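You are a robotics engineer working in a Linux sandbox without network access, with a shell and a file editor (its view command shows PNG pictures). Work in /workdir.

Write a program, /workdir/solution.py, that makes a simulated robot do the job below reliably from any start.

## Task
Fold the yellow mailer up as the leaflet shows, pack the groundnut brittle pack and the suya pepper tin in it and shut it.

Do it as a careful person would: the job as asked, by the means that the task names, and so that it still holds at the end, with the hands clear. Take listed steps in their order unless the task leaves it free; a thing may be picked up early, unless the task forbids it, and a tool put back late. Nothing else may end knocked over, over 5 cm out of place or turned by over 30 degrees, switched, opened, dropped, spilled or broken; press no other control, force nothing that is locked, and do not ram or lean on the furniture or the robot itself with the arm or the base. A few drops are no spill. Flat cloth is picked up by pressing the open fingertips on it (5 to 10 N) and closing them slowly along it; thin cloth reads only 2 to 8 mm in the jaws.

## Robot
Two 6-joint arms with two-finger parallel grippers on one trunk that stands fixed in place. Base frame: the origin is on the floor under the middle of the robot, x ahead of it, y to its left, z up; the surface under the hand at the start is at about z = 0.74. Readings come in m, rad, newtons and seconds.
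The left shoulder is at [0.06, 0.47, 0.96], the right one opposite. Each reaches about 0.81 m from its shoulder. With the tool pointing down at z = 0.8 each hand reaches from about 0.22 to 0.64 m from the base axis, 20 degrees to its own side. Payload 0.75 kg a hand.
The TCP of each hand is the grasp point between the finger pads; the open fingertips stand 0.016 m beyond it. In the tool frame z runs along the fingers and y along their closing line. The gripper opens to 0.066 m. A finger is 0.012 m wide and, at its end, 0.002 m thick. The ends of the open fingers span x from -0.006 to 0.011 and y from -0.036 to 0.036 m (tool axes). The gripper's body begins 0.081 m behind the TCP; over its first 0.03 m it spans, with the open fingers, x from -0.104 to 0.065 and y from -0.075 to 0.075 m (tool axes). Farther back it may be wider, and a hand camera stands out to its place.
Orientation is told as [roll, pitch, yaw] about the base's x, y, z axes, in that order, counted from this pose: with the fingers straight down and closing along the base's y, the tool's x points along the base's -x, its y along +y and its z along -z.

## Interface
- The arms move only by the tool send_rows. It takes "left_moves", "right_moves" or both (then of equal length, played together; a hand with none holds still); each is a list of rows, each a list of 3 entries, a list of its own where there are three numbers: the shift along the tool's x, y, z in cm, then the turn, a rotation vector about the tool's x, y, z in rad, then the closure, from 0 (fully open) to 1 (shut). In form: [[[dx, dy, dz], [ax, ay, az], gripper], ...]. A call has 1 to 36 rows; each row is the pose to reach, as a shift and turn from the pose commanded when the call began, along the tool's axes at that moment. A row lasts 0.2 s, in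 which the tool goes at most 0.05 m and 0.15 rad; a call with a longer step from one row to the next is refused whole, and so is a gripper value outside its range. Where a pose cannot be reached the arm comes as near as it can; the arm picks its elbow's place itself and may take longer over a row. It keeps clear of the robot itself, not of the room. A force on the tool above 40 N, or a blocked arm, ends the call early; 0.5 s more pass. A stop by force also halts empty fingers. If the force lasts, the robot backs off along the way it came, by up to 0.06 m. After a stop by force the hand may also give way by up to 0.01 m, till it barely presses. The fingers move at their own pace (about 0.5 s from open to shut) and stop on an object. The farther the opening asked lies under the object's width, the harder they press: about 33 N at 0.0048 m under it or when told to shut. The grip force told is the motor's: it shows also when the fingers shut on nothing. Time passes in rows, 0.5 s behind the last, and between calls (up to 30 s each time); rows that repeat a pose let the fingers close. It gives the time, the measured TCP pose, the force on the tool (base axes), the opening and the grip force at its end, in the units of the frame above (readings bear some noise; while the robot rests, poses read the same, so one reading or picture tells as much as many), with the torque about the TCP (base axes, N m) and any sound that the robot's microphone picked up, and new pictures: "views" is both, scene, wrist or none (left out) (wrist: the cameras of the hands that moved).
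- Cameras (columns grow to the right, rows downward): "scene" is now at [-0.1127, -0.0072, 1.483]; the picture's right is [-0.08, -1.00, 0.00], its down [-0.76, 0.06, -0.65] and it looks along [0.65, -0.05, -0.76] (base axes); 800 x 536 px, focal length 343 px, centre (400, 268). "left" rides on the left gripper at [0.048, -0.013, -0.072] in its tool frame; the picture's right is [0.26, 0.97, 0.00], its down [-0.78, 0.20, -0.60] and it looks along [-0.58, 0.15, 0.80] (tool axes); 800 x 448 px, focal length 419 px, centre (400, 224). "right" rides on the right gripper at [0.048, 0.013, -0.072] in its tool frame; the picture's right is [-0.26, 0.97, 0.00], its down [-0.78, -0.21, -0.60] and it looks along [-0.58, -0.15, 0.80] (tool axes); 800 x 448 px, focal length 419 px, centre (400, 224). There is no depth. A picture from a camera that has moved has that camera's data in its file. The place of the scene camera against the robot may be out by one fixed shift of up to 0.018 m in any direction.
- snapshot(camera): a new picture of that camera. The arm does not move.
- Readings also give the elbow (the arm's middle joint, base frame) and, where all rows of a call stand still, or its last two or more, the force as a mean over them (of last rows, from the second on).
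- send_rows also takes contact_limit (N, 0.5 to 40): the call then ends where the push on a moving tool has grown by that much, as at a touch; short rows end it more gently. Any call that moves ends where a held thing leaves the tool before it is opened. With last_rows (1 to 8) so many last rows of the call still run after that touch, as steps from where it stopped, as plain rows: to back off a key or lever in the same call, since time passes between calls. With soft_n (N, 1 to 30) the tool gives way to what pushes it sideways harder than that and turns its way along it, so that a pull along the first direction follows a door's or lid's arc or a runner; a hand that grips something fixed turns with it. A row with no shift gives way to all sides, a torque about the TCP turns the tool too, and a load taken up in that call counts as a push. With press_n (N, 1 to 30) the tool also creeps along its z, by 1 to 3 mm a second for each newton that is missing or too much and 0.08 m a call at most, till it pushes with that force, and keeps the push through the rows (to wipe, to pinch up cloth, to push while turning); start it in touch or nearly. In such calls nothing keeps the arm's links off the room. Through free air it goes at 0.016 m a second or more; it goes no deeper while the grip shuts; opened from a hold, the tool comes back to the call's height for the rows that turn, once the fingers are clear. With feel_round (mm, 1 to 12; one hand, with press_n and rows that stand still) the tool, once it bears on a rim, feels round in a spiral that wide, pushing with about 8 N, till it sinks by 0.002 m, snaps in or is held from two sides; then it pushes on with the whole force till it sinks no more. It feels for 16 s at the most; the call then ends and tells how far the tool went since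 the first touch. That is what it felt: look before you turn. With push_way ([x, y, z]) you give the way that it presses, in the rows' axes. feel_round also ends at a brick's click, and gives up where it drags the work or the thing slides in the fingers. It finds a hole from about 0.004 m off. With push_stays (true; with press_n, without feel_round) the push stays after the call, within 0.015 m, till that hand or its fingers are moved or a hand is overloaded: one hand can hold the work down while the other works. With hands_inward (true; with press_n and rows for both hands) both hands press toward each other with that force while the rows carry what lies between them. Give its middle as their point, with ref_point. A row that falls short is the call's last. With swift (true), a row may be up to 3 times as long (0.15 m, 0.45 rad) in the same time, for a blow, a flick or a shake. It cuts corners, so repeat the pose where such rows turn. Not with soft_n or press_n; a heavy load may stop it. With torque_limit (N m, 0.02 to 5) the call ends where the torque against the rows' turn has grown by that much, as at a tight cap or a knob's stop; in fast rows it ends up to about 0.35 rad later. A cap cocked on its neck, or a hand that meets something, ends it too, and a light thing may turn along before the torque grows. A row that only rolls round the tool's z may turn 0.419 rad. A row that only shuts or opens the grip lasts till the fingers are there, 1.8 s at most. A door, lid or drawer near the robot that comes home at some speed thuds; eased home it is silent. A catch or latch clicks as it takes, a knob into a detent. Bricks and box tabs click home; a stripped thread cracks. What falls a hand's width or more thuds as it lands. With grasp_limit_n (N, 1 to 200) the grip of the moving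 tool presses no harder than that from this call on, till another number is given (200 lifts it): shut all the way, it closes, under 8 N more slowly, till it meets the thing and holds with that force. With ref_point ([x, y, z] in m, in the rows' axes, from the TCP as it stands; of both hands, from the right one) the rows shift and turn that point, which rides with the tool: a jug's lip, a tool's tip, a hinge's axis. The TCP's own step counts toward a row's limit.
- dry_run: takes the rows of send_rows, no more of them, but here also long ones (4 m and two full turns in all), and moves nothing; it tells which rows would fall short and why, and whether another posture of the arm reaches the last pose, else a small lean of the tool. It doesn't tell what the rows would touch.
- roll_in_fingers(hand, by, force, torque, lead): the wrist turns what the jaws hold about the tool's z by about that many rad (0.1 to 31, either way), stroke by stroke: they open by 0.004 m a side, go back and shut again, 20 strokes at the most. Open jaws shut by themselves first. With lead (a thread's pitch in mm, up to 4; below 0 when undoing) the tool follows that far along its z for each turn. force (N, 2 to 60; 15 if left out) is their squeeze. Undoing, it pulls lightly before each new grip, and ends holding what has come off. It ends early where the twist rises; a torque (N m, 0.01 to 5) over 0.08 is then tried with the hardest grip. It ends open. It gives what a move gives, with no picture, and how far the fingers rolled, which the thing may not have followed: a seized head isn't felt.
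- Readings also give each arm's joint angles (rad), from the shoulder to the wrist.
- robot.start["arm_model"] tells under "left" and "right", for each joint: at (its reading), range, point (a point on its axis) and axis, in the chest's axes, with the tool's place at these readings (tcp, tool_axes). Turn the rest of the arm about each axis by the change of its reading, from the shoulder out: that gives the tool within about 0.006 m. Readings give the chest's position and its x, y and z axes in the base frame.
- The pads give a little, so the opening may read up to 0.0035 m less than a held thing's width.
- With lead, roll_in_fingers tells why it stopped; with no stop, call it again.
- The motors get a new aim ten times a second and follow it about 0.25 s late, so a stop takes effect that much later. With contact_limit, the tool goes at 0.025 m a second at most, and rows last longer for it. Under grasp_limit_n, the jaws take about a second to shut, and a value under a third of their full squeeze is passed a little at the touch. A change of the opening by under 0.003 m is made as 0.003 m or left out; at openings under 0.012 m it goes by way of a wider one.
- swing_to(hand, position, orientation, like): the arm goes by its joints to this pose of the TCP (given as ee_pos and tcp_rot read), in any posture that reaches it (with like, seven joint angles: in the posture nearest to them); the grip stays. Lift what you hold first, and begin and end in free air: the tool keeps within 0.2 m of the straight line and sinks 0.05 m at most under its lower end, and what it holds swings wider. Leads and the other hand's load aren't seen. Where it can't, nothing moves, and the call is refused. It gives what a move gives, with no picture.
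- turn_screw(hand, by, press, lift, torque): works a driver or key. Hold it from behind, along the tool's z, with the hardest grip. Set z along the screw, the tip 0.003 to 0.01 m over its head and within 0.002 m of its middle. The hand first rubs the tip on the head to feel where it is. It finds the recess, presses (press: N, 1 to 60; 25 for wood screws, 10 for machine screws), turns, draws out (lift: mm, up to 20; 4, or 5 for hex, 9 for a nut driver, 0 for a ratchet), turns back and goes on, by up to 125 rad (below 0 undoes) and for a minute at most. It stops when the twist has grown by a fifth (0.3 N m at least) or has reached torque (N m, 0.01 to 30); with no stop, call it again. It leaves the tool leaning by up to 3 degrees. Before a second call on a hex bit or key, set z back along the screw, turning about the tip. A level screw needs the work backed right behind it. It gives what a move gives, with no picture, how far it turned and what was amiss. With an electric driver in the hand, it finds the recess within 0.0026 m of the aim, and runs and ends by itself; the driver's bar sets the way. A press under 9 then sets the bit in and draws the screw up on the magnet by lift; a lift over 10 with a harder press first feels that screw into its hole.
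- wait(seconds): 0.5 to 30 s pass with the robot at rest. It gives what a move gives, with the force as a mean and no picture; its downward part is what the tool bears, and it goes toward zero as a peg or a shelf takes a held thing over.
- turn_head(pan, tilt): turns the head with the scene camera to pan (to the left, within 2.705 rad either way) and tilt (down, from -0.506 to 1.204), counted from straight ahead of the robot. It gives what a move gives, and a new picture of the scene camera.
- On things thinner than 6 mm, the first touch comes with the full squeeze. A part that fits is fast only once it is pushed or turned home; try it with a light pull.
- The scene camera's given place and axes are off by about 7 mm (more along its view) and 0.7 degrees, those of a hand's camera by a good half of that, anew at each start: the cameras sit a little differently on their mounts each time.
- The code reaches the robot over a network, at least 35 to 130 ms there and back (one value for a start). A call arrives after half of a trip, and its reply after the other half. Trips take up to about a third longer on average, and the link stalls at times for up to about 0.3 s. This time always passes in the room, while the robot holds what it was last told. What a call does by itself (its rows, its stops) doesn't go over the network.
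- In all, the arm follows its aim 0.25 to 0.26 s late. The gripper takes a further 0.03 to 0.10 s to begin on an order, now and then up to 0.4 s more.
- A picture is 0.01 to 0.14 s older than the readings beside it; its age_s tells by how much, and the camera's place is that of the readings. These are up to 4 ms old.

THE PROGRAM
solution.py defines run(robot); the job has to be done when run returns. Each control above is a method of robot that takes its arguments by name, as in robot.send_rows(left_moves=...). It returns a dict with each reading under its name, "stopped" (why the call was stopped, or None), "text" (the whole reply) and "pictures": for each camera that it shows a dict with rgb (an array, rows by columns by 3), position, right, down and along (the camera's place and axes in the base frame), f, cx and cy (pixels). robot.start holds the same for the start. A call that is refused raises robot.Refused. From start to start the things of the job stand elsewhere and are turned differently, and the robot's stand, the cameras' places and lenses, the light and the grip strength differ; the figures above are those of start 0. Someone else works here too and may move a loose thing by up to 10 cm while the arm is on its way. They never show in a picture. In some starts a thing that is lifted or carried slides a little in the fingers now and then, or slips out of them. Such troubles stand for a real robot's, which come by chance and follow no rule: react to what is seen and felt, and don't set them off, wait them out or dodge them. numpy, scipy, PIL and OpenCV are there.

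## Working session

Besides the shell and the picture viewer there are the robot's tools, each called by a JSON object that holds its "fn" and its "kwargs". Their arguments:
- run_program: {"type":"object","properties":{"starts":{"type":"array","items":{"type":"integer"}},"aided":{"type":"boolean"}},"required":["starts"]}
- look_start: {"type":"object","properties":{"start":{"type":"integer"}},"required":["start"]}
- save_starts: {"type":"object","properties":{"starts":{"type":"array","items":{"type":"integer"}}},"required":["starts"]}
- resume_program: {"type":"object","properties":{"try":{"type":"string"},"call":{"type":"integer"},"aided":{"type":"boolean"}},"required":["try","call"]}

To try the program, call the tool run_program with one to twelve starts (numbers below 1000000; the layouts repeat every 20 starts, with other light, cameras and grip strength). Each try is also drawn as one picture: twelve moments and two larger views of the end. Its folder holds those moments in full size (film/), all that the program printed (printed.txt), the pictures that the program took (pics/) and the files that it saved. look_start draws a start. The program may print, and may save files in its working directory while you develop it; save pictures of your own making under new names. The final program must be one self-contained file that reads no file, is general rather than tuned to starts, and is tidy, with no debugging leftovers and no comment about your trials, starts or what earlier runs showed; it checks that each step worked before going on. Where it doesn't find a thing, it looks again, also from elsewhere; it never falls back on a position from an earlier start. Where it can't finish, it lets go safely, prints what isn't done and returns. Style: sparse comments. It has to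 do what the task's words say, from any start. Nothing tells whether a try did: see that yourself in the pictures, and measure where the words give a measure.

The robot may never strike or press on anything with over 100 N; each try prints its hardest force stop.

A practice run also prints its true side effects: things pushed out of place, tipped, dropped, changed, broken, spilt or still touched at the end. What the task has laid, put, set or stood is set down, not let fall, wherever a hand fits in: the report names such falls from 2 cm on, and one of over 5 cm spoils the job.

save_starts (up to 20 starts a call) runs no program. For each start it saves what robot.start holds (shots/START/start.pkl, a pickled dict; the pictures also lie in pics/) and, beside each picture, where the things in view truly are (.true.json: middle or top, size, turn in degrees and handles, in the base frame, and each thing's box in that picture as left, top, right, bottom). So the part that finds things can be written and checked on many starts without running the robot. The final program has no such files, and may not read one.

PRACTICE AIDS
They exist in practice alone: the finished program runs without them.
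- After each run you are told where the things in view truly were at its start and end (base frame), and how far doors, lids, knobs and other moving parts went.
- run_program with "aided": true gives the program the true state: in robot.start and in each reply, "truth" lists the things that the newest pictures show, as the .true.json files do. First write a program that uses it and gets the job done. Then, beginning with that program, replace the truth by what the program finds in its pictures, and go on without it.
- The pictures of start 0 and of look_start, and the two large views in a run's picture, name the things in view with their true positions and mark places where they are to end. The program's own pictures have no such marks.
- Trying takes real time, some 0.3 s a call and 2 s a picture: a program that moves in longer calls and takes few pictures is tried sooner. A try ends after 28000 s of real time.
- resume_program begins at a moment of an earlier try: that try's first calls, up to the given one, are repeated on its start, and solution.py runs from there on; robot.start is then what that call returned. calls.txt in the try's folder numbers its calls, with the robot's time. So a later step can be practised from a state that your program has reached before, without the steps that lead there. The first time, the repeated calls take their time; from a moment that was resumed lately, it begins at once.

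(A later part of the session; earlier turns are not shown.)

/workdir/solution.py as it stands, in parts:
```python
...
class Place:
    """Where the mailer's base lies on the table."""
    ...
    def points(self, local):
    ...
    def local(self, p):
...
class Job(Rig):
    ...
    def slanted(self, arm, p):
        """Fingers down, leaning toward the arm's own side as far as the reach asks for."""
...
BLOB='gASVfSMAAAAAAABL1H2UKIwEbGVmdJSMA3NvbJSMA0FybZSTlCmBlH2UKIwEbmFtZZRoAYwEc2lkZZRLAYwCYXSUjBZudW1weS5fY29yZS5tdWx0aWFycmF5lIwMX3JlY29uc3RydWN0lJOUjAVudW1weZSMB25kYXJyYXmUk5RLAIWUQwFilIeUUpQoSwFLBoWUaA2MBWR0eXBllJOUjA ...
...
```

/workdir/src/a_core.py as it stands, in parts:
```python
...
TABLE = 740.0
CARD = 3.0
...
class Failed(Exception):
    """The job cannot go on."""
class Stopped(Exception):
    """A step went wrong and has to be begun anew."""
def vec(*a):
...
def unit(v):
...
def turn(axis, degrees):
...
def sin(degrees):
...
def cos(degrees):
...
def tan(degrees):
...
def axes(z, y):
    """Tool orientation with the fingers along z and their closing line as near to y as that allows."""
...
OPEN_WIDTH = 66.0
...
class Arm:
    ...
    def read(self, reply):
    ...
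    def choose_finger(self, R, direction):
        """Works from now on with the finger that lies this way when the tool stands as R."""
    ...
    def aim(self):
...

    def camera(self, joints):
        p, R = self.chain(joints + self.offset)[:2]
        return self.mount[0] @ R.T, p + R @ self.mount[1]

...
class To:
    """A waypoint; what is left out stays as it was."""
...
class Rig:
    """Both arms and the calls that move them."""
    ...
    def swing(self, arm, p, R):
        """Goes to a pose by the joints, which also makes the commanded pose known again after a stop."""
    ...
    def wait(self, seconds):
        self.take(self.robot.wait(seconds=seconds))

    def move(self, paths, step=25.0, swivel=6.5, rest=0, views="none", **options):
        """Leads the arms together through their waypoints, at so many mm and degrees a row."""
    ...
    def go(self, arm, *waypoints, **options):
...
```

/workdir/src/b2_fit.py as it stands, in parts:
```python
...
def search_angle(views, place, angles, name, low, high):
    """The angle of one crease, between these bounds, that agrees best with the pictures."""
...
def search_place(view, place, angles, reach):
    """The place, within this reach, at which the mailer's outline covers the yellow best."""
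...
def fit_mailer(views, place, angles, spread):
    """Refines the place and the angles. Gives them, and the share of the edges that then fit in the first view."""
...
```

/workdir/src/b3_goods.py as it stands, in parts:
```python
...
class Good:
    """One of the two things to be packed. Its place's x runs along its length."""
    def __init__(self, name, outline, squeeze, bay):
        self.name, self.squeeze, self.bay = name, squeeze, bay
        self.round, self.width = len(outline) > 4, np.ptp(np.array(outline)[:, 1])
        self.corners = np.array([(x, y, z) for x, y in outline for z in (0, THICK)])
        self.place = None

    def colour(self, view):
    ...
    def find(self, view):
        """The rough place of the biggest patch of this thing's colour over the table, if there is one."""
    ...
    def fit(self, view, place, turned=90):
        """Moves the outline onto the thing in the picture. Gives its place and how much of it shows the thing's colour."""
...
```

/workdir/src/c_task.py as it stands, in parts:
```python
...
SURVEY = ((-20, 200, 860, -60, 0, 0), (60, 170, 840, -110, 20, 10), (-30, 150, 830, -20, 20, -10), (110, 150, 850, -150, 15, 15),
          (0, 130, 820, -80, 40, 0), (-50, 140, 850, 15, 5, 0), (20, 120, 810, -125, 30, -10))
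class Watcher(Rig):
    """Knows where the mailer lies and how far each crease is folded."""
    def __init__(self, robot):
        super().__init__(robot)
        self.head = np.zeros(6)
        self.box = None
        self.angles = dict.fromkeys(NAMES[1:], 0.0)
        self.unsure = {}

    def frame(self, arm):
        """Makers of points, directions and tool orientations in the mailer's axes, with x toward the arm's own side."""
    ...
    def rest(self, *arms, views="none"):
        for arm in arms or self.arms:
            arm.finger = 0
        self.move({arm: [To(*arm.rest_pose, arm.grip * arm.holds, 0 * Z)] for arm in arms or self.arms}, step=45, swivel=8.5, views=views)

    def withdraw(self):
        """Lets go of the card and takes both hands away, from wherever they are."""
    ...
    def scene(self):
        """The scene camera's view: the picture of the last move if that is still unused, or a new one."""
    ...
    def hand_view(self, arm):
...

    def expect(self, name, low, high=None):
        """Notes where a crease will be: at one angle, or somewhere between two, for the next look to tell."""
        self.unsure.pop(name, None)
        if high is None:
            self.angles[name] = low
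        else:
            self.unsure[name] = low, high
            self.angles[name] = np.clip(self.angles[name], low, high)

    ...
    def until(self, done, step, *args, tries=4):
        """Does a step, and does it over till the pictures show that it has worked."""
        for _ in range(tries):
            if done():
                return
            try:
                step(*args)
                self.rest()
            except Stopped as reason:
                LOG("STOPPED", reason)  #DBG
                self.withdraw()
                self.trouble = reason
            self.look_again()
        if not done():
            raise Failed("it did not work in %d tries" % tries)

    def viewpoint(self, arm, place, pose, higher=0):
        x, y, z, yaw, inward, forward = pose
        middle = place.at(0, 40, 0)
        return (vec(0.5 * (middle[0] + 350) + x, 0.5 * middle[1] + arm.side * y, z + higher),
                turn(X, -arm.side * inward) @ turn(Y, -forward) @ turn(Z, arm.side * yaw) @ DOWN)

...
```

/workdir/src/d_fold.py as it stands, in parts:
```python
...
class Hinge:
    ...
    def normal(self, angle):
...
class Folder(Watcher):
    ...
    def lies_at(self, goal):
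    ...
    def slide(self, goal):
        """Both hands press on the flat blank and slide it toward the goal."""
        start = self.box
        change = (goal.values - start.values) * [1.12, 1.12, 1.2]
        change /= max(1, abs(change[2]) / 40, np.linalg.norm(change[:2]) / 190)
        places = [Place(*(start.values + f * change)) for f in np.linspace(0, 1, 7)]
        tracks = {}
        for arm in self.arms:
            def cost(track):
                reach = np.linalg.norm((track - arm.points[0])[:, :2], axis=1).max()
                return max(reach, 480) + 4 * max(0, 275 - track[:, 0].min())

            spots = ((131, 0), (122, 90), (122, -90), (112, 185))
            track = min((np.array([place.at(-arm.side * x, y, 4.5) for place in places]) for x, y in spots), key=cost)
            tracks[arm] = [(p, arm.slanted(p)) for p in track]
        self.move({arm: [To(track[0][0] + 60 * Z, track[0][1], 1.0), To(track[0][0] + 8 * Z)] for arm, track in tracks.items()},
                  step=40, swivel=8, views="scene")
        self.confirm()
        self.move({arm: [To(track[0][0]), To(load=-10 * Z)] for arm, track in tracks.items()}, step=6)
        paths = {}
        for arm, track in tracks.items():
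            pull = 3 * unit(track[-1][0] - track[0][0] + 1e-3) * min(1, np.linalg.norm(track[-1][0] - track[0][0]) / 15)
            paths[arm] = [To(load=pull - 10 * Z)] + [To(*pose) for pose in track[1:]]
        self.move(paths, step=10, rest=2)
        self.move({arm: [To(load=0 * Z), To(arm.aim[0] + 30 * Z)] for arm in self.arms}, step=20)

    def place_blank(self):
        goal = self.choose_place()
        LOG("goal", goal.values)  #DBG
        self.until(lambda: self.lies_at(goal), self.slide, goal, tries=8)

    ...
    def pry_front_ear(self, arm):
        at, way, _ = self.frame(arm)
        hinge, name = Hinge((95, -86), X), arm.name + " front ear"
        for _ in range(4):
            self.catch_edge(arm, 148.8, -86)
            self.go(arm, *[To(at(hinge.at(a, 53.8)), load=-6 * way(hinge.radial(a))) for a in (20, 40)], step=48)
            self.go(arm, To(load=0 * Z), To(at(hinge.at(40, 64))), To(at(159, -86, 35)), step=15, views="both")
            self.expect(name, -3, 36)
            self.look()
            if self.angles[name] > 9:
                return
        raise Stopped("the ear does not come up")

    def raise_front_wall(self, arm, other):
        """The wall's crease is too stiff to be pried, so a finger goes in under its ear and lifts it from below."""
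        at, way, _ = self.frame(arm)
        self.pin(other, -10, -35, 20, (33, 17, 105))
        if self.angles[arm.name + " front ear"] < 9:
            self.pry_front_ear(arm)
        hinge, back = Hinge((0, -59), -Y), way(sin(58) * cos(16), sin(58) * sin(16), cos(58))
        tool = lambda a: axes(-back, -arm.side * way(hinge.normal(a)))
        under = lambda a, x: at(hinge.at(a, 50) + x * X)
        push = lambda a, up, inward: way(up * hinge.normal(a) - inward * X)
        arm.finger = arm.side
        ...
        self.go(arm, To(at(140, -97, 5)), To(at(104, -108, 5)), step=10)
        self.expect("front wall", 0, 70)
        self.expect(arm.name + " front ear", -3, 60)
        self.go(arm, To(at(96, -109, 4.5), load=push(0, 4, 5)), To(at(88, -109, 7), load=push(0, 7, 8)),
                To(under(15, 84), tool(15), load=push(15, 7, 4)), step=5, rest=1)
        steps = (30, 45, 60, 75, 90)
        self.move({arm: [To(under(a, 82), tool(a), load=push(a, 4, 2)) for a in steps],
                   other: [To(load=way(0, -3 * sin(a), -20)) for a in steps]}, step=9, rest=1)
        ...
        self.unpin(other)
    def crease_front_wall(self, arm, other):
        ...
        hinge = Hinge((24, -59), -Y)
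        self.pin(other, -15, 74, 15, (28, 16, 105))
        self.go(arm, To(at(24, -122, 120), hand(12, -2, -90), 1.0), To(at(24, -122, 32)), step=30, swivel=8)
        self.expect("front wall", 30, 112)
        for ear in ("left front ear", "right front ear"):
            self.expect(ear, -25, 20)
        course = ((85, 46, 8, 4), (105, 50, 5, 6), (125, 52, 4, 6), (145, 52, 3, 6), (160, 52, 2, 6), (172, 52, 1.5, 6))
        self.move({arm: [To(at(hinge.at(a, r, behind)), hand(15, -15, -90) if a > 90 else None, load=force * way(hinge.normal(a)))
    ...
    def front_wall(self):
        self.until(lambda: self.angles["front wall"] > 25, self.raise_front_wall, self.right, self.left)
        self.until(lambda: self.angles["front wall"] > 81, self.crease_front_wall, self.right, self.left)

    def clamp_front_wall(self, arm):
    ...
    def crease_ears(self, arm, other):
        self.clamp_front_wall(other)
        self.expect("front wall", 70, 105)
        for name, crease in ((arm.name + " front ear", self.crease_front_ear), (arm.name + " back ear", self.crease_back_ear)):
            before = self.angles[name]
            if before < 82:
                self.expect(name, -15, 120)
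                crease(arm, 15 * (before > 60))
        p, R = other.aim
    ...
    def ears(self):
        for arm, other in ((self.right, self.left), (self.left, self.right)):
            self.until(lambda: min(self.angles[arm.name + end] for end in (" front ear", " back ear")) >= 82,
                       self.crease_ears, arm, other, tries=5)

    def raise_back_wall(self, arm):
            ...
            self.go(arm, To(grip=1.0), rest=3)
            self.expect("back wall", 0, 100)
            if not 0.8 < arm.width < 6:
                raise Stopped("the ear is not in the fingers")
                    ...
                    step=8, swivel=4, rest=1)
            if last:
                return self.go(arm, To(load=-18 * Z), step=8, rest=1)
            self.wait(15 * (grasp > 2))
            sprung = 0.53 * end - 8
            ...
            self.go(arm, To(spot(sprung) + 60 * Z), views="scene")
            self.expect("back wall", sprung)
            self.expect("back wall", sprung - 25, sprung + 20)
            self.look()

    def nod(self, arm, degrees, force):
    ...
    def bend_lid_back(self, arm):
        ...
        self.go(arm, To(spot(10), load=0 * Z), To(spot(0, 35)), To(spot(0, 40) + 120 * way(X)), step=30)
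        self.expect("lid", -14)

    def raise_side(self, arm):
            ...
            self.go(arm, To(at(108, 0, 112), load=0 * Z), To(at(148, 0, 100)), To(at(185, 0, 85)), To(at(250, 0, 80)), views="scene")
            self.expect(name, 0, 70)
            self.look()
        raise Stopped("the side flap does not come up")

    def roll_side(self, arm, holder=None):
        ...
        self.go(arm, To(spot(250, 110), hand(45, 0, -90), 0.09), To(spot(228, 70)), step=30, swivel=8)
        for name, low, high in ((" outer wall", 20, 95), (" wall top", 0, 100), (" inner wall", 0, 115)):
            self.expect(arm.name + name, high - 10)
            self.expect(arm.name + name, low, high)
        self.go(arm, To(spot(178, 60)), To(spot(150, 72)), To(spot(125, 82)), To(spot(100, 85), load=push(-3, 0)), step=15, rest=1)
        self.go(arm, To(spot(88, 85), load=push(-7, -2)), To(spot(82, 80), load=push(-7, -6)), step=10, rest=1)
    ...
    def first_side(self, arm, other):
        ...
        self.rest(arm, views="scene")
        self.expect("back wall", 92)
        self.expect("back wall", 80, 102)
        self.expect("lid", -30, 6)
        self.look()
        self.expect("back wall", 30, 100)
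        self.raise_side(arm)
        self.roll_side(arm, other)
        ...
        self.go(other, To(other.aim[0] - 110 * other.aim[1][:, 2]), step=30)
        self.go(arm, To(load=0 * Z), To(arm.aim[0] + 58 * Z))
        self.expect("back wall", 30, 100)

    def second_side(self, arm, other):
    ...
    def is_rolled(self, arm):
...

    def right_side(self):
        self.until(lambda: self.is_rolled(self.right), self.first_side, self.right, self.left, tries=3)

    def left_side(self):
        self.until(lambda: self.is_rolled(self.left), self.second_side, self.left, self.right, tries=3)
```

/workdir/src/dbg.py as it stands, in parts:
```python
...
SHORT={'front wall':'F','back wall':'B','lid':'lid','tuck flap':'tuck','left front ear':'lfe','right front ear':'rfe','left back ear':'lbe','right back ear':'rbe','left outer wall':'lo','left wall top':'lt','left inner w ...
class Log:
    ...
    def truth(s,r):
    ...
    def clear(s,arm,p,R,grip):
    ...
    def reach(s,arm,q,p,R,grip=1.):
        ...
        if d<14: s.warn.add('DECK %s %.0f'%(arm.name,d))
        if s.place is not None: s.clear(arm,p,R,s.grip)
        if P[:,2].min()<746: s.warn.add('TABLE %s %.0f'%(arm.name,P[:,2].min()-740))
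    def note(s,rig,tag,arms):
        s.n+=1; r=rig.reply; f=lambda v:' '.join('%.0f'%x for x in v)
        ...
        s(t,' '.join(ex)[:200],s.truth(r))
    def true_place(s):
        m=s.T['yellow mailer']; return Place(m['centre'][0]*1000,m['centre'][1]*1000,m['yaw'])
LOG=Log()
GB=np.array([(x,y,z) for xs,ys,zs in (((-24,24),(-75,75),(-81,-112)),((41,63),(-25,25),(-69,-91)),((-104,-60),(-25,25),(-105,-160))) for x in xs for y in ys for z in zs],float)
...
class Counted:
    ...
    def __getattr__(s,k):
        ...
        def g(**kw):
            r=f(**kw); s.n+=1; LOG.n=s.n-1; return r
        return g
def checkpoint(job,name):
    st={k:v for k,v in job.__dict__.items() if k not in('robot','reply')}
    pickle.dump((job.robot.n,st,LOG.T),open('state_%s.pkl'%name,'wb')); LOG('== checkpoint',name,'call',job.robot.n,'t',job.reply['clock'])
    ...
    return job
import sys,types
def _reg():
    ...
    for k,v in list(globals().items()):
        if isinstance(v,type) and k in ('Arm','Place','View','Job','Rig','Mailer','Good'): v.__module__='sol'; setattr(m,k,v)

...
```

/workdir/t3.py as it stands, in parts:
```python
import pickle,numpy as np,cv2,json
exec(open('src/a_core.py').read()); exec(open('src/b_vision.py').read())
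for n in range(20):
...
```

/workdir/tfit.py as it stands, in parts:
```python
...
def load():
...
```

```bash
cd /workdir && python3 - <<'EOF'
def sub(p,pairs):
    s=open(p).read()
    for a,b in pairs:
        assert a in s,(p,a)
        s=s.replace(a,b)
    open(p,'w').write(s)
s=open('src/c_task.py').read()
a=s.index('    def expect('); b=s.index('    def viewpoint(')
s=s[:a]+'''    def look(self, unsure=None):
        """Finds the mailer anew, and the unsure creases' angles between their bounds. Gives how far it has moved."""
        unsure = unsure or {}
        views = [self.scene()] + [self.hand_view(arm) for arm in self.arms if arm.name in self.pictures]
        best = (0, None, None)
        for reach, enough in ((0, 0.8), (35, 0.6), (130, 0.5)):
            place, angles = self.box, dict(self.angles)
            if reach:
                place = search_place(views[0], place, angles, reach)
            for _ in range(1 + bool(unsure)):
                for name, bounds in unsure.items():
                    angles[name] = search_angle(views, place, angles, name, *bounds)
                place, fitted, quality = fit_mailer(views, place, angles, dict.fromkeys(unsure, 8))
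                angles.update({name: fitted[name] for name in unsure})
            best = max(best, (quality, place, angles), key=lambda found: found[0])
            if best[0] > enough:
                moved = np.linalg.norm(best[1].points(BASE) - self.box.points(BASE), axis=1).max()
                LOG.looked(self, best, reach, views, unsure)  #DBG
                _, self.box, self.angles = best
                return moved
        LOG.looked(self, best, -1, views, unsure)  #DBG
        raise Stopped("the mailer is not to be made out")

    def confirm(self):
        """Looks once more just before a touch, as the mailer may have been moved meanwhile."""
        if self.look() > 15:
            raise Stopped("the mailer has been moved")

    def look_again(self, unsure):
        """Looks with the hands at rest, and if that fails, with their cameras too."""
        for pose in (None, SURVEY[0], SURVEY[3]):
            with suppress(Stopped):
                if pose:
                    self.move({arm: [To(*self.viewpoint(arm, self.box, pose, 130))] for arm in self.arms}, step=40, views="both")
                return self.look(unsure)
        raise Failed("the mailer is not to be made out")

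    def until(self, done, unsure, step, *args, tries=4):
        """Does a step that works on the unsure creases, and does it over till the pictures show that it has worked."""
        for _ in range(tries):
            if done():
                return
            try:
                step(*args)
                self.rest(views="scene")
            except Stopped as reason:
                LOG("STOPPED", reason)  #DBG
                self.withdraw()
            self.look_again(unsure)
        if not done():
            raise Failed("it did not work in %d tries" % tries)

'''+s[b:]
s=s.replace("        self.unsure = {}\n","")
open('src/c_task.py','w').write(s)
sub('src/d_fold.py',[
("self.until(lambda: self.lies_at(goal), self.slide, goal, tries=8)","self.until(lambda: self.lies_at(goal), {}, self.slide, goal, tries=8)"),
("""        self.move(paths, step=10, rest=2)
""","""        self.move(paths, step=10, rest=2)
        self.box = Place(*(start.values + change / 1.15))
"""),
("""            self.expect(name, -3, 36)
            self.look()
""","""            self.look({name: (-3, 36)})
"""),
("(33, 17, 105)","(32, 17, 180)"),("(28, 16, 105)","(28, 16, 180)"),
("""        self.expect("front wall", 0, 70)
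        self.expect(arm.name + " front ear", -3, 60)
""",""),
("""        steps = (30, 45, 60, 75, 90)
""","""        self.angles["front wall"], steps = 44, (30, 45, 60, 75, 90)
"""),
("""        self.expect("front wall", 30, 112)
        for ear in ("left front ear", "right front ear"):
            self.expect(ear, -25, 20)
""","""        self.angles.update({"front wall": 90, "left front ear": -10, "right front ear": -10})
"""),
("""        self.until(lambda: self.angles["front wall"] > 25, self.raise_front_wall, self.right, self.left)
        self.until(lambda: self.angles["front wall"] > 81, self.crease_front_wall, self.right, self.left)
""","""        self.until(lambda: self.angles["front wall"] > 25, {"front wall": (0, 70), "right front ear": (-3, 60)},
                   self.raise_front_wall, self.right, self.left)
        self.until(lambda: self.angles["front wall"] > 81, {"front wall": (25, 112), "right front ear": (-25, 25), "left front ear": (-25, 5)},
                   self.crease_front_wall, self.right, self.left, tries=3)
"""),
("""        self.expect("front wall", 70, 105)
""",""),
("""                self.expect(name, -15, 120)
""","""                self.angles[name] = 90
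"""),
("""            self.until(lambda: min(self.angles[arm.name + end] for end in (" front ear", " back ear")) >= 82,
                       self.crease_ears, arm, other, tries=5)
""","""            ears = {arm.name + " front ear": (-15, 120), arm.name + " back ear": (0, 120)}
            self.until(lambda: min(self.angles[ear] for ear in ears) >= 82, {**ears, "front wall": (70, 105)},
                       self.crease_ears, arm, other, tries=5)
"""),
("""            self.expect("back wall", 0, 100)
""",""),
("""            if last:
                return self.go(""","""            if last:
                self.angles["back wall"] = 92
                return self.go("""),
("""            self.expect("back wall", sprung)
            self.expect("back wall", sprung - 25, sprung + 20)
            self.look()
""","""            self.angles["back wall"] = sprung
            self.look({"back wall": (sprung - 25, sprung + 20)})
"""),
("""        self.expect("lid", -14)""","""        self.angles["lid"] = -14"""),
("""            self.expect(name, 0, 70)
            self.look()
""","""            self.angles.update({name: 42, arm.name + " wall top": 6, arm.name + " inner wall": 4})
            self.look({name: (0, 70)})
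"""),
("""        for name, low, high in ((" outer wall", 20, 95), (" wall top", 0, 100), (" inner wall", 0, 115)):
            self.expect(arm.name + name, high - 10)
            self.expect(arm.name + name, low, high)
""",""),
("""        arm.finger = 0
        self.go(arm, To(spot(93, 12), grip=1.0), step=30, rest=5)
""","""        self.angles.update({arm.name + " outer wall": 90, arm.name + " wall top": 83, arm.name + " inner wall": 96})
        arm.finger = 0
        self.go(arm, To(spot(93, 12), grip=1.0), step=30, rest=5)
"""),
("""        self.expect("back wall", 92)
        self.expect("back wall", 80, 102)
        self.expect("lid", -30, 6)
        self.look()
        self.expect("back wall", 30, 100)
""","""        self.look({"back wall": (80, 102), "lid": (-30, 6)})
"""),
("""        self.go(arm, To(load=0 * Z), To(arm.aim[0] + 58 * Z))
        self.expect("back wall", 30, 100)
""","""        self.go(arm, To(load=0 * Z), To(arm.aim[0] + 58 * Z))
"""),
("""    def right_side(self):
        self.until(lambda: self.is_rolled(self.right), self.first_side, self.right, self.left, tries=3)

    def left_side(self):
        self.until(lambda: self.is_rolled(self.left), self.second_side, self.left, self.right, tries=3)
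""","""    def side_wall(self, arm, other, step):
        unsure = {"back wall": (0, 100), "lid": (-30, 6), arm.name + " outer wall": (0, 93), arm.name + " wall top": (0, 95),
                  arm.name + " inner wall": (0, 110)}
        self.until(lambda: self.is_rolled(arm), unsure, step, arm, other, tries=3)
"""),
])
sub('src/a_core.py',[
("""        self.take(self.robot.wait(seconds=seconds))""","""        if seconds:
            self.take(self.robot.wait(seconds=seconds))"""),
("""    def camera(self, joints):""","""    def slanted(self, p):
        \"\"\"Fingers down at p, leaning toward the arm's own side as far as the reach asks for.\"\"\"
        out = (p - self.points[0]) * [1, 1, 0]
        lean = np.clip((np.linalg.norm(out) - 490) / 4, 20, 42)
        return axes(-unit(unit(-out) + Y * self.side) * sin(lean) - Z * cos(lean), Y)

    def oriented(self, heading, along, across):
        \"\"\"Fingers down with the camera toward heading (from ahead to the arm's own side), leaning along and across that.\"\"\"
        d = vec(cos(heading), self.side * sin(heading), 0)
        z = -(Z + tan(along) * d + tan(across) * np.cross(Z, d))
        return axes(z, np.cross(z, d))

    def camera(self, joints):"""),
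])
sub('src/b3_goods.py',[("        self.place = None\n","        self.place = self.arm = self.grasp = None\n")])
EOF
cat > src/e_pack.py <<'EOF'


# ---------------------------------------------------------------- packing and shutting

LID_HINGE = vec(0, 60, 66.4)
PARKING = vec(400, 455)
PARKED_HEADING = 40
PACKING_LEAN = (-12, 0)


def lid_axes(angle):
    """For a panel that is bent so far from upright toward the front: the way it lies from its crease, and its inward normal."""
    return vec(0, -sin(angle), cos(angle)), vec(0, -cos(angle), -sin(angle))


def on_tuck(lid, tuck, radius, behind=0.0):
    along, inward = lid_axes(lid + tuck)
    return LID_HINGE + 114.5 * lid_axes(lid)[0] + radius * along - behind * inward


class Packer(Folder):
    """The handling of the goods, and the lid."""

    def __init__(self, robot):
        super().__init__(robot)
        self.goods = [Good("the suya pepper tin", [(27 * cos(a), 27 * sin(a)) for a in range(0, 360, 15)], 12, 29),
                      Good("the groundnut brittle pack", [(42.5, 22.5), (-42.5, 22.5), (-42.5, -22.5), (42.5, -22.5)], 6, 34)]

    def views_of_table(self):
        """The scene camera's view, and then, as long as more are asked for, the hand cameras' from here and there."""
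        yield self.scene()
        for x, y, heading in ((400, 380, 135), (430, 250, 135), (380, 200, 80), (430, 330, 200)):
            self.move({arm: [To(vec(x, arm.side * y, 990), arm.oriented(heading, -10, 0))] for arm in self.arms}, step=40, views="both")
            yield from [self.scene()] + [self.hand_view(arm) for arm in self.arms]

    def locate(self, good):
        for view in self.views_of_table():
            rough = good.find(view)
            if rough:
                good.place, share = good.fit(view, rough)
                LOG.found(good, share)  #DBG
                if share > 0.1:
                    return good.place
        raise Failed(good.name + " is not to be seen")

    def choose_grasp(self, good, leans):
        """The heading and the leans that let the arm reach the good most easily."""
        arm = good.arm
        out = good.place.origin - arm.points[1]
        azimuth = arm.side * np.degrees(np.arctan2(out[1], out[0]))
        headings = np.arange(0, 360, 20) if good.round else (arm.side * good.place.values[2] + vec(0, 180) + 45) % 360 - 45

        def cost(grasp):
            heading, along, across = grasp
            reach = np.linalg.norm(out - 216 * arm.oriented(*grasp)[:, 2])
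            twisted = not max(azimuth + 25, -40) < heading < min(azimuth + 335, 310)
            return max(reach, 525) + 0.7 * abs(along) + 1.5 * abs(across) + 0.01 * abs(heading) + 1000 * twisted

        return min(((heading, *lean) for heading in headings for lean in leans), key=cost)

    def take_up(self, good, leans):
        arm = good.arm
        heading, *lean = self.choose_grasp(good, leans)
        R = arm.oriented(heading, *lean)
        inside = np.abs(self.box.local(good.place.origin)[:2] / [100, 60]).max() < 1
        aside = (0 if inside else 30) * unit(R[:, 0] * [1, 1, 0])
        self.go(arm, To(good.place.at(0, 0, 120) + aside - 40 * R[:, 2] * [1, 1, 0], R, 0.0), step=40, swivel=8)
        self.go(arm, To(good.place.at(0, 0, 11) + aside - 55 * R[:, 2]), rest=1, views="wrist")
        place, share = good.fit(self.hand_view(arm), good.place, 15)
        LOG.found(good, share, place)  #DBG
        if share < 0.1 or np.linalg.norm(place.origin - good.place.origin) > 25:
            raise Stopped(good.name + " has been moved")
        good.grasp = heading + arm.side * (place.values[2] - good.place.values[2]), *lean
        R = arm.oriented(*good.grasp)
        p = place.at(0, 0, 11 + CARD * inside) + 5 * R[:, 2]
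        self.go(arm, To(p - 36 * R[:, 2], R), To(p), step=14, rest=1)
        self.go(arm, To(grip=1.0), step=50, rest=6, grasp_limit_n=good.squeeze)
        if abs(arm.width + 2.5 - good.width) > 5:
            self.go(arm, To(grip=0.0), rest=4)
            raise Stopped(good.name + " is not rightly in the fingers")

    def set_down(self, good, spot, heading, height):
        """Carries the good at this height to the spot, turning it on the way, and lets go once it stands there."""
        arm, (start, R) = good.arm, good.arm.aim
        over = vec(*start[:2], max(start[2], TABLE + height))
        end = spot + 11 * Z + 5 * arm.oriented(heading, *good.grasp[1:])[:, 2]
        path = [To(over + f * (vec(*end[:2], TABLE + height) - over), arm.oriented(good.grasp[0] + f * (heading - good.grasp[0]), *good.grasp[1:]))
                for f in np.linspace(0, 1, 4)]
        self.go(arm, To(start + 12 * Z), *path, To(end + 10 * Z), step=22, swivel=7)
        if not arm.holds:
            raise Stopped(good.name + " has slipped")
        self.go(arm, To(end), To(load=-2 * Z), step=4, rest=1)
        self.go(arm, To(grip=max(0.0, 1 - (good.width + 10) / OPEN_WIDTH), load=0 * Z), step=12, rest=4)
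        self.go(arm, To(end - 105 * arm.aim[1][:, 2]))

    def park(self, good):
        if not good.arm.holds:
            self.take_up(good, [(along, across) for along in (0, -12, 12, -24, 24, -33, 33) for across in (0, -8, 8, -15, 15)])
        heading = PARKED_HEADING + 180 * (good.grasp[0] > 130)
        self.set_down(good, vec(*PARKING * [1, good.arm.side], TABLE), heading, 22)

    def is_parked(self, good):
        if good.arm.holds:
            return False
        x, y, yaw = self.locate(good).values * [1, good.arm.side, good.arm.side]
        turned = 0 if good.round else (yaw - PARKED_HEADING + 90) % 180 - 90
        return 330 < x < 480 and 415 < y < 500 and -12 < turned < 90

    def handle(self, good, done, step):
        self.until(lambda: done(good), None, step, good, tries=6)
        self.go(good.arm, To(), grasp_limit_n=200)

    def make_room(self):
        """The folding needs the whole middle of the table, so each hand sets the good on its side out of the way."""
        for good, arm in zip(sorted(self.goods, key=lambda g: -self.locate(g).values[1]), self.arms):
            good.arm = arm
        for good in self.goods:
            self.handle(good, self.is_parked, self.park)

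    def stow(self, good):
        arm = good.arm
        if arm.holds and good.grasp[1:] != PACKING_LEAN:
            return self.park(good)
        if not arm.holds:
            if np.linalg.norm((good.place.origin - arm.points[1])[:2]) > 580:
                return self.park(good)
            self.take_up(good, [PACKING_LEAN])
        self.set_down(good, self.frame(arm)[0](good.bay, 4, CARD), arm.side * (self.box.values[2] + 90), 92)

    def is_stowed(self, good):
        if good.arm.holds:
            return False
        x, y, _ = (self.box.local(self.locate(good).points(good.corners)) * [-good.arm.side, 1, 1]).T
        return -8 < x.min() and x.max() < 84 and -52 < y.min() and y.max() < 64

    def pack(self):
        for good in self.goods:
            self.handle(good, self.is_stowed, self.stow)

    def fold_wings(self):
        """Each hand turns one wing in, and both then bring the lid down till the wings are between the side walls."""
        lid = self.angles["lid"]

        def pose(arm, share, lid, away=0, grip=None, press=0):
            at, way, _ = self.frame(arm)
            wing = self.angles[arm.name + " lid wing"] * (1 - share) + 92 * share
            along, inward = lid_axes(lid)
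            out = X * cos(wing) + inward * sin(wing)
            back = along * cos(12) + out * sin(12)
            return To(at(LID_HINGE + 86.9 * X + 34 * out + 76 * along + away * back),
                      axes(-way(back), np.cross(-way(back), way(out))), grip, -press * way(along))

        def both(*rows, **options):
            self.move({arm: [pose(arm, *row) for row in rows] for arm in self.arms}, **options)

        both((0, lid, 60, 0.45), step=35, swivel=8, views="scene")
        self.confirm()
        both((0, lid, 0), step=18)
        both((0, lid, 0, 1.0), rest=3)
        if not all(0.8 < arm.width < 6 for arm in self.arms):
            raise Stopped("a wing is not in the fingers")
        both(*[(share, lid + share * max(0, -lid), 0, 1.0, 2) for share in np.linspace(0, 1, 7)[1:]], step=10, swivel=5, rest=1)
        both(*[(1, angle, 0, 1.0, 4) for angle in np.linspace(max(lid, 0), 56, 7)[1:]], step=10, swivel=4, rest=1)
        self.wait(15)
        both((0.98, 56, 0, 1.0, 0), (0.96, 56, 0, 0.75, 0), step=10, rest=2)
        self.angles.update({"lid": 28, "left lid wing": 84, "right lid wing": 84})
        self.move({arm: [To(arm.aim[0] - 38 * arm.aim[1][:, 2]), To(arm.aim[0] - 45 * arm.aim[1][:, 2] + self.frame(arm)[1](30, 0, 50))]
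                   for arm in self.arms})

    def fold_tuck(self):
        """Both hands pinch the tuck flap from its ends and bend it square."""
        lid, start = self.angles["lid"], self.angles["tuck flap"]

        def pose(arm, tuck, away=0, grip=None):
            at, way, _ = self.frame(arm)
            return To(at(on_tuck(lid, tuck, 38) + (66 + away) * X), axes(way(-X), np.cross(way(-X), way(lid_axes(lid + tuck)[0]))), grip)

        def both(*rows, **options):
            self.move({arm: [pose(arm, *row) for row in rows] for arm in self.arms}, **options)

        both((start, 70, 0.5), step=35, swivel=8)
        both((start,), step=18)
        both((start, 0, 1.0), rest=3)
        if not all(0.8 < arm.width < 6 for arm in self.arms):
            raise Stopped("the tuck flap is not in the fingers")
        both(*[(tuck,) for tuck in np.linspace(start, 96, 7)[1:]], step=10, swivel=5, rest=1)
        both((70,), (45,), step=10, swivel=6, rest=1)
        self.angles["tuck flap"] = 42
        both((45, 0, 0.6), (45, 80), step=15)

    def tuck_in(self, arm, other):
        """One open hand spans lid and flap, and guides the flap in behind the front wall while the other backs the mailer."""
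        at, way, hand = self.frame(arm)
        lid, sprung = self.angles["lid"], self.angles["tuck flap"]
        arm.choose_finger(hand(22, 0, 0), -way(Y))

        def span(lid, tuck, radius, gap, stiffness=2.3):
            p = on_tuck(lid, tuck, radius, 1.5)
            rear_gap = lambda a: (LID_HINGE - p - OPEN_WIDTH * vec(0, cos(a), -sin(a))) @ lid_axes(lid)[1] - 1.5
            lean = min(np.arange(-32, 14.0), key=lambda a: abs(rear_gap(a) - gap))
            push = stiffness * max(0, tuck - sprung + 3) / radius * lid_axes(lid + tuck)[1]
            return at(p - 32 * X), hand(22, lean, 0), 0.0, way(push - Z)

        backing = self.frame(other)[2](52, 35, -70)
        behind = lambda y: at(-32, y, 52)
        p, R, *_ = span(lid, sprung, 44, 20)
        self.move({arm: [To(p + 35 * Z, R, 0.0), To(p + 10 * Z)],
                   other: [To(behind(85) - 70 * backing[:, 2], backing, 1.0), To(behind(80))]}, step=30)
        self.go(other, To(behind(66)), step=8, rest=1)
        course = [span(*row) for row in ((max(40, lid), sprung + 2, 44, 12), (54, sprung + 8, 44, 8), (56, max(75, sprung + 15), 44, 5),
                                         (56, 95, 42, 2), (56, 110, 38, 0))]
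        self.move({arm: [To(*row) for row in course],
                   other: [To(load=-0.5 * max(0, row[3] @ way(Y)) * way(Y)) for row in course]}, step=7, swivel=4, rest=2)
        LOG.snap(self)  #DBG
        (p, R), pivot = arm.aim, at(LID_HINGE)
        self.move({arm: [To(pivot + Q @ (p - pivot), Q @ R, load=-7 * Z) for Q in (turn(self.box.R @ X, a) for a in (7, 14))],
                   other: [To(load=0 * Z)]}, step=7, rest=1)
        self.go(other, To(behind(80)), To(behind(85) - 70 * backing[:, 2]), step=20)
        LOG.snap(self)  #DBG
        arm.finger *= -1
        on_lid = lambda a: at(LID_HINGE + 63 * lid_axes(a)[0] - 1.5 * lid_axes(a)[1] - 32 * X)
        self.go(arm, *[To(on_lid(a), hand(22, lean, 0), load=-8 * Z) for a, lean in ((74, -5), (82, 3), (91, 8))],
                To(load=-14 * Z), step=6, rest=2)
        self.angles.update({"lid": 91, "tuck flap": 89, "left lid wing": 89, "right lid wing": 89})
        self.wait(25)
        LOG.snap(self)  #DBG
        self.go(arm, To(load=0 * Z), To(on_lid(91) + 70 * Z), step=12)

    def lid_flaps(self):
        wings = {"left lid wing": (-5, 100), "right lid wing": (-5, 100)}
        self.until(lambda: min(self.angles[wing] for wing in wings) > 65, {"lid": (-25, 70), **wings}, self.fold_wings, tries=3)
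        self.until(lambda: self.angles["tuck flap"] > 25, {"lid": (0, 70), "tuck flap": (-5, 75)}, self.fold_tuck, tries=3)

    def shut(self):
        self.until(lambda: self.angles["lid"] > 85 and self.angles["tuck flap"] > 78, {"lid": (10, 94), "tuck flap": (20, 115)},
                   self.tuck_in, self.right, self.left)

    def give_up(self):
        with suppress(Stopped, self.robot.Refused):
            self.withdraw()
            for good in self.goods:
                if good.arm and good.arm.holds:
                    self.park(good)
            self.rest()
EOF
cat > src/f_run.py <<'EOF'


def run(robot):
    job = Packer(robot)
    job = LOG.begin(job)  #DBG
    steps = [("find the blank", job.survey),
             ("make room", job.make_room),
             ("lay the blank straight", job.place_blank),
             ("raise the front wall", job.front_wall),
             ("fold the ears in", job.ears),
             ("raise the back wall and roll the right side", lambda: job.side_wall(job.right, job.left, job.first_side)),
             ("roll the left side", lambda: job.side_wall(job.left, job.right, job.second_side)),
             ("pack the goods", job.pack),
             ("fold the lid's wings and flap", job.lid_flaps),
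             ("shut the lid", job.shut)]
    for number, (name, step) in enumerate(steps):
        if LOG.skip(job, number): continue  #DBG
        try:
            step()
        except (Failed, Stopped, robot.Refused) as reason:
            LOG("FAILED", name, reason)  #DBG
            job.give_up()
            print("Could not %s: %s. Not done: %s." % (name, reason, "; ".join(name for name, _ in steps[number:])))
            return
    LOG.skip(job, 10)  #DBG
    print("The mailer is folded, packed and shut.")
EOF
python3 - <<'EOF'
p='/workdir/src/c_task.py'; s=open(p).read()
s=s.replace("""                self.withdraw()
            self.look_again(unsure)
""","""                self.withdraw()
            if unsure is not None:
                self.look_again(unsure)
""")
open(p,'w').write(s)
p='/workdir/src/dbg.py'; s=open(p).read()
a=s.index('    def note('); b=s.index('    def true_place')
s=s[:a]+'''    def note(s,rig,arms):
        r=rig.reply; f=lambda v:' '.join('%.0f'%x for x in v)
        fr=sys._getframe(2)
        while fr.f_code.co_name in('go','both','move'): fr=fr.f_back
        t='%d %s:%d '%(getattr(rig.robot,'n',0),fr.f_code.co_name,fr.f_lineno-fr.f_code.co_firstlineno)
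        s.place=rig.box; B=s.place.R if s.place else np.eye(3); c=s.place.origin if s.place else 0
        for a in arms:
            if fr.f_code.co_name in('rest','survey'): continue
            p=a.pose()[0]; t+='|%s p(%s) e(%s) F(%s) w%.0f '%(a.name[0].upper(),f((p-c)@B),f((p-a.aim[0])@B),f(vec(*r[a.name+'_wrist_force'])@B),a.width)
        if r.get('stopped'): t+='STOP '+str(r['stopped'])[:200]
        ex=[l for l in r['text'].split('\\n') if not l.startswith(('left_','right_','clock','chest','head','left joints','right joints','stop'))]
        t+=' '.join('%s=%.0f'%(k,v) for k,v in s.gap.items() if v<(2 if 'fing' in k else s.lim)); s.gap={}
        if s.warn: t+=' '+' '.join({w[:4]:w for w in sorted(s.warn,reverse=True)}.values()); s.warn=set()
        s(t,' '.join(ex)[:200],s.truth(r))
    def snap(s,job):
        if SNAP: s('snap',s.truth(job.robot.snapshot(camera='scene')))
    def surveyed(s,job):
        s.err=job.box.values-s.true_place().values if s.T else 0*Z
        s('surveyed',job.box.values,'err',s.err,'head',job.head*[1,1,1,57,57,57],[np.degrees(a.offset) for a in job.arms])
    def looked(s,job,best,reach,views,unsure):
        q,P,A=best
        if P is None: return s('  LOOK nothing')
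        t='  look%d r%d q%.2f (%.0f %.0f %.0f) '%(len(views),reach,q,*P.values)
        if s.T:
            d=P.values-s.true_place().values-s.err; t+='d(%.1f %.1f %.1f) '%(*(np.r_[d[:2],0]@P.R)[:2],(d[2]+180)%360-180); a=s.angles()
        s(t+' '.join('%s=%.0f'%(SHORT[k],A[k])+('/%.0f'%a[k] if s.T else '') for k in unsure))
        if s.T: pickle.dump((job.box.values,job.angles,unsure,[(v.R,v.t,v.zoom,v.f,v.centre,cv2.imencode('.png',v.rgb)[1]) for v in views],s.true_place().values+s.err,a),open('look_%03d.pkl'%job.robot.n,'wb'))
    def found(s,good,share,place=None):
        t='  %s %s %s share %.2f '%('wrist' if place else 'scene',good.name[-4:],(place or good.place).values.round(),share); m=s.T.get(good.name[4:])
        if m:
            d=(place or good.place).values-[m['centre'][0]*1000,m['centre'][1]*1000,m['yaw']]-s.err; t+='d(%.1f %.1f %.0f) z%.0f tilt%d'%(d[0],d[1],0 if good.round else (d[2]+90)%180-90,m['centre'][2]*1000-749,m['tilt'])
        s(t)
    def begin(s,job):
        robot=job.robot; s.err=0*Z
        if BLOB:
            n,st,s.T,s.err=pickle.loads(base64.b64decode(BLOB)); job.__dict__.update(st); job.robot=Counted(robot,n); job.pictures={}
        else: job.robot=Counted(robot); s.truth(robot.start)
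        return job
    def skip(s,job,number):
        if FIRST<number<=LAST+1:
            st={k:v for k,v in job.__dict__.items() if k not in('robot','reply','pictures')}
            pickle.dump((job.robot.n,st,s.T,s.err),open('state_%d.pkl'%number,'wb')); s('== checkpoint',number,'call',job.robot.n,'t',job.reply['clock'],'clicks',job.clicks)
        return not FIRST<=number<=LAST
'''+s[b:]
a=s.index('def checkpoint'); b=s.index('import sys,types')
s=s[:a]+s[b:]
s=s.replace("""            r=f(**kw); s.n+=1; LOG.n=s.n-1; return r""","""            r=f(**kw); s.n+=1
            if k in('snapshot','turn_head'):
                for t in r.get('truth',[]) or []: LOG.T[t['name']]=t
            return r""")
s=s.replace("        if s.place is not None: s.clear(arm,p,R,s.grip)\n","        if s.place is not None and CLEAR: s.clear(arm,p,R,s.grip)\n")
s=s.replace("'Arm','Place','View','Job','Rig','Mailer','Good'","'Arm','Place','Good'")
open(p,'w').write(s)
EOF
cat > mk.py <<'EOF'
# mk.py final | mk.py [first last [runprefix]]  -> solution.py   (env SNAP=0 leaves the extra snapshots out)
import sys,glob,base64,os,re
F=['a_core','b_vision','b2_fit','b3_goods','c_task','d_fold','e_pack','f_run']
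S={f:open(f'/workdir/src/{f}.py').read().strip('\n')+'\n\n\n' for f in F+['dbg']}
def build(first=0,last=9,blob='',snap=1,clear=0):
    return S['a_core']+S['dbg']+''.join(S[f] for f in F[1:])+'_reg()\nFIRST,LAST,SNAP,CLEAR=%d,%d,%d,%d\nBLOB=%r\n'%(first,last,snap,clear,blob)
if __name__=='__main__':
    a=sys.argv[1:]
    if a==['final']: out=''.join(l for l in ''.join(S[f] for f in F).splitlines(True) if '#DBG' not in l).rstrip('\n')+'\n'
    else:
        first,last=(int(a[0]),int(a[1])) if a else (0,9); blob=''
        if first:
            R=sorted(glob.glob('runs/'+a[2]+'*'))[-1]; blob=base64.b64encode(open(f'{R}/state_{first}.pkl','rb').read()).decode()
            print(R,[l for l in open(R+'/log.txt') if l.startswith('== checkpoint %d '%first)])
        out=build(first,last,blob,int(os.environ.get('SNAP',1)))
    open('solution.py','w').write(out); compile(out,'s','exec'); print(out.count('\n'),'lines')
EOF
cat > mock.py <<'EOF'
# mock.py start [x y yaw] : the whole program against a perfect robot; prints warnings only
import sys,os,pickle,json,numpy as np,mk
g={'__name__':'sol0'}; exec(compile(mk.build(snap=0,clear=0),'solution.py','exec'),g); globals().update({k:v for k,v in g.items() if k[0]!='_'})
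class Bot:
    Refused=KeyError; n=0; rows=0
    def __getattr__(s,k):
        def f(**kw):
            s.n+=1; s.rows+=2.5+max(len(kw.get('left_moves',[])),len(kw.get('right_moves',[])))+5*kw.get('seconds',0); return {'stopped':None,'text':'','clock':0}
        return f
def take(self,reply):
    self.reply=reply
    for a in self.arms:
        a.joints=a.q-a.offset; a.width=max(2,66*(1-a.grip))
        for gd in self.goods:
            if gd.arm is a and a.grip>.99 and self.carrying: a.width=gd.width-2
Rig.take=take
OUT=[]; PTS=[]
def note(rig,arms):
    fr=sys._getframe(2)
    while fr.f_code.co_name in('go','both','move'): fr=fr.f_back
    if LOG.warn: OUT.append('%s:%d '%(fr.f_code.co_name,fr.f_lineno-fr.f_code.co_firstlineno)+' '.join({w[:4]:w for w in sorted(LOG.warn,reverse=True)}.values()))
    LOG.warn=set()
LOG.note=note; LOG.f=open(os.devnull,'w'); LOG.found=lambda *a:0
_reach=LOG.reach
def reach(arm,q,p,R,grip=1.):
    _reach(arm,q,p,R,grip); PTS.append(GB@R.T+p)
    if abs(q[4])<0.06: LOG.warn.add('SING %s %.2f'%(arm.name,q[4]))
    if q[2]<0.55: LOG.warn.add('FAR %s %.2f'%(arm.name,q[2]))
LOG.reach=reach
def look(self,unsure=None):
    if unsure and list(unsure)==['right front ear']: self.angles['right front ear']=16
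    return 0
Watcher.look=look; Watcher.hand_view=lambda s,a:None; Good.fit=lambda s,v,p,t=0:(p,1); Packer.locate=lambda s,g:g.place
_sd=Packer.set_down
def sd(s,good,spot,heading,h): _sd(s,good,spot,heading,h); good.place=Place(*spot[:2],heading*good.arm.side)
Packer.set_down=sd
def job_for(n):
    b=Bot(); b.start=pickle.load(open(f'shots/{n}/start.pkl','rb')); j=Packer(b); j.carrying=False
    T={t['name']:t for t in json.load(open(f'shots/{n}/pics/000_scene.true.json'))['things']}
    P=lambda t:Place(t['centre'][0]*1000,t['centre'][1]*1000,t['yaw'])
    j.box=P(T['yellow mailer'])
    for gd,a in zip(j.goods,j.arms):
        gd.arm=a; gd.place=P(T[gd.name[4:]]) if gd.name[4:] in T else None
    for a in j.arms: j.swing(a,*a.rest_pose)
    LOG.warn=set(); OUT.clear(); return j
def fold_all(j):
    T=[]
    j.carrying=False
    for gd in j.goods: gd.place=Place(400,455*gd.arm.side,40*gd.arm.side)
    def pack(): j.carrying=True; j.pack(); j.carrying=False
    for st in (j.front_wall,j.ears,lambda:j.side_wall(j.right,j.left,j.first_side),lambda:j.side_wall(j.left,j.right,j.second_side),pack,j.lid_flaps,j.shut):
        r=j.robot.rows; st(); T.append(round((j.robot.rows-r)/5))
    return T
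if __name__=='__main__':
    j=job_for(int(sys.argv[1])); j.box=Place(*map(float,sys.argv[2:5])); print(fold_all(j),j.robot.n); print('\n'.join(OUT))
EOF
time python3 mock.py 12 350 0 -90
```

```text
[84, 86, 126, 72, 48, 55, 48] 173
crease_front_ear:4 DECK right 14
crease_front_ear:5 DECK right 14
crease_front_ear:4 DECK left 14
crease_front_ear:5 DECK left 14
raise_back_wall:13 DECK left 14
raise_back_wall:13 DECK left 1
raise_back_wall:17 DECK left 1
nod:3 DECK left 11
fold_wings:27 DECK left 0
real	0m3.427s
user	0m3.241s
sys	0m0.168s
```

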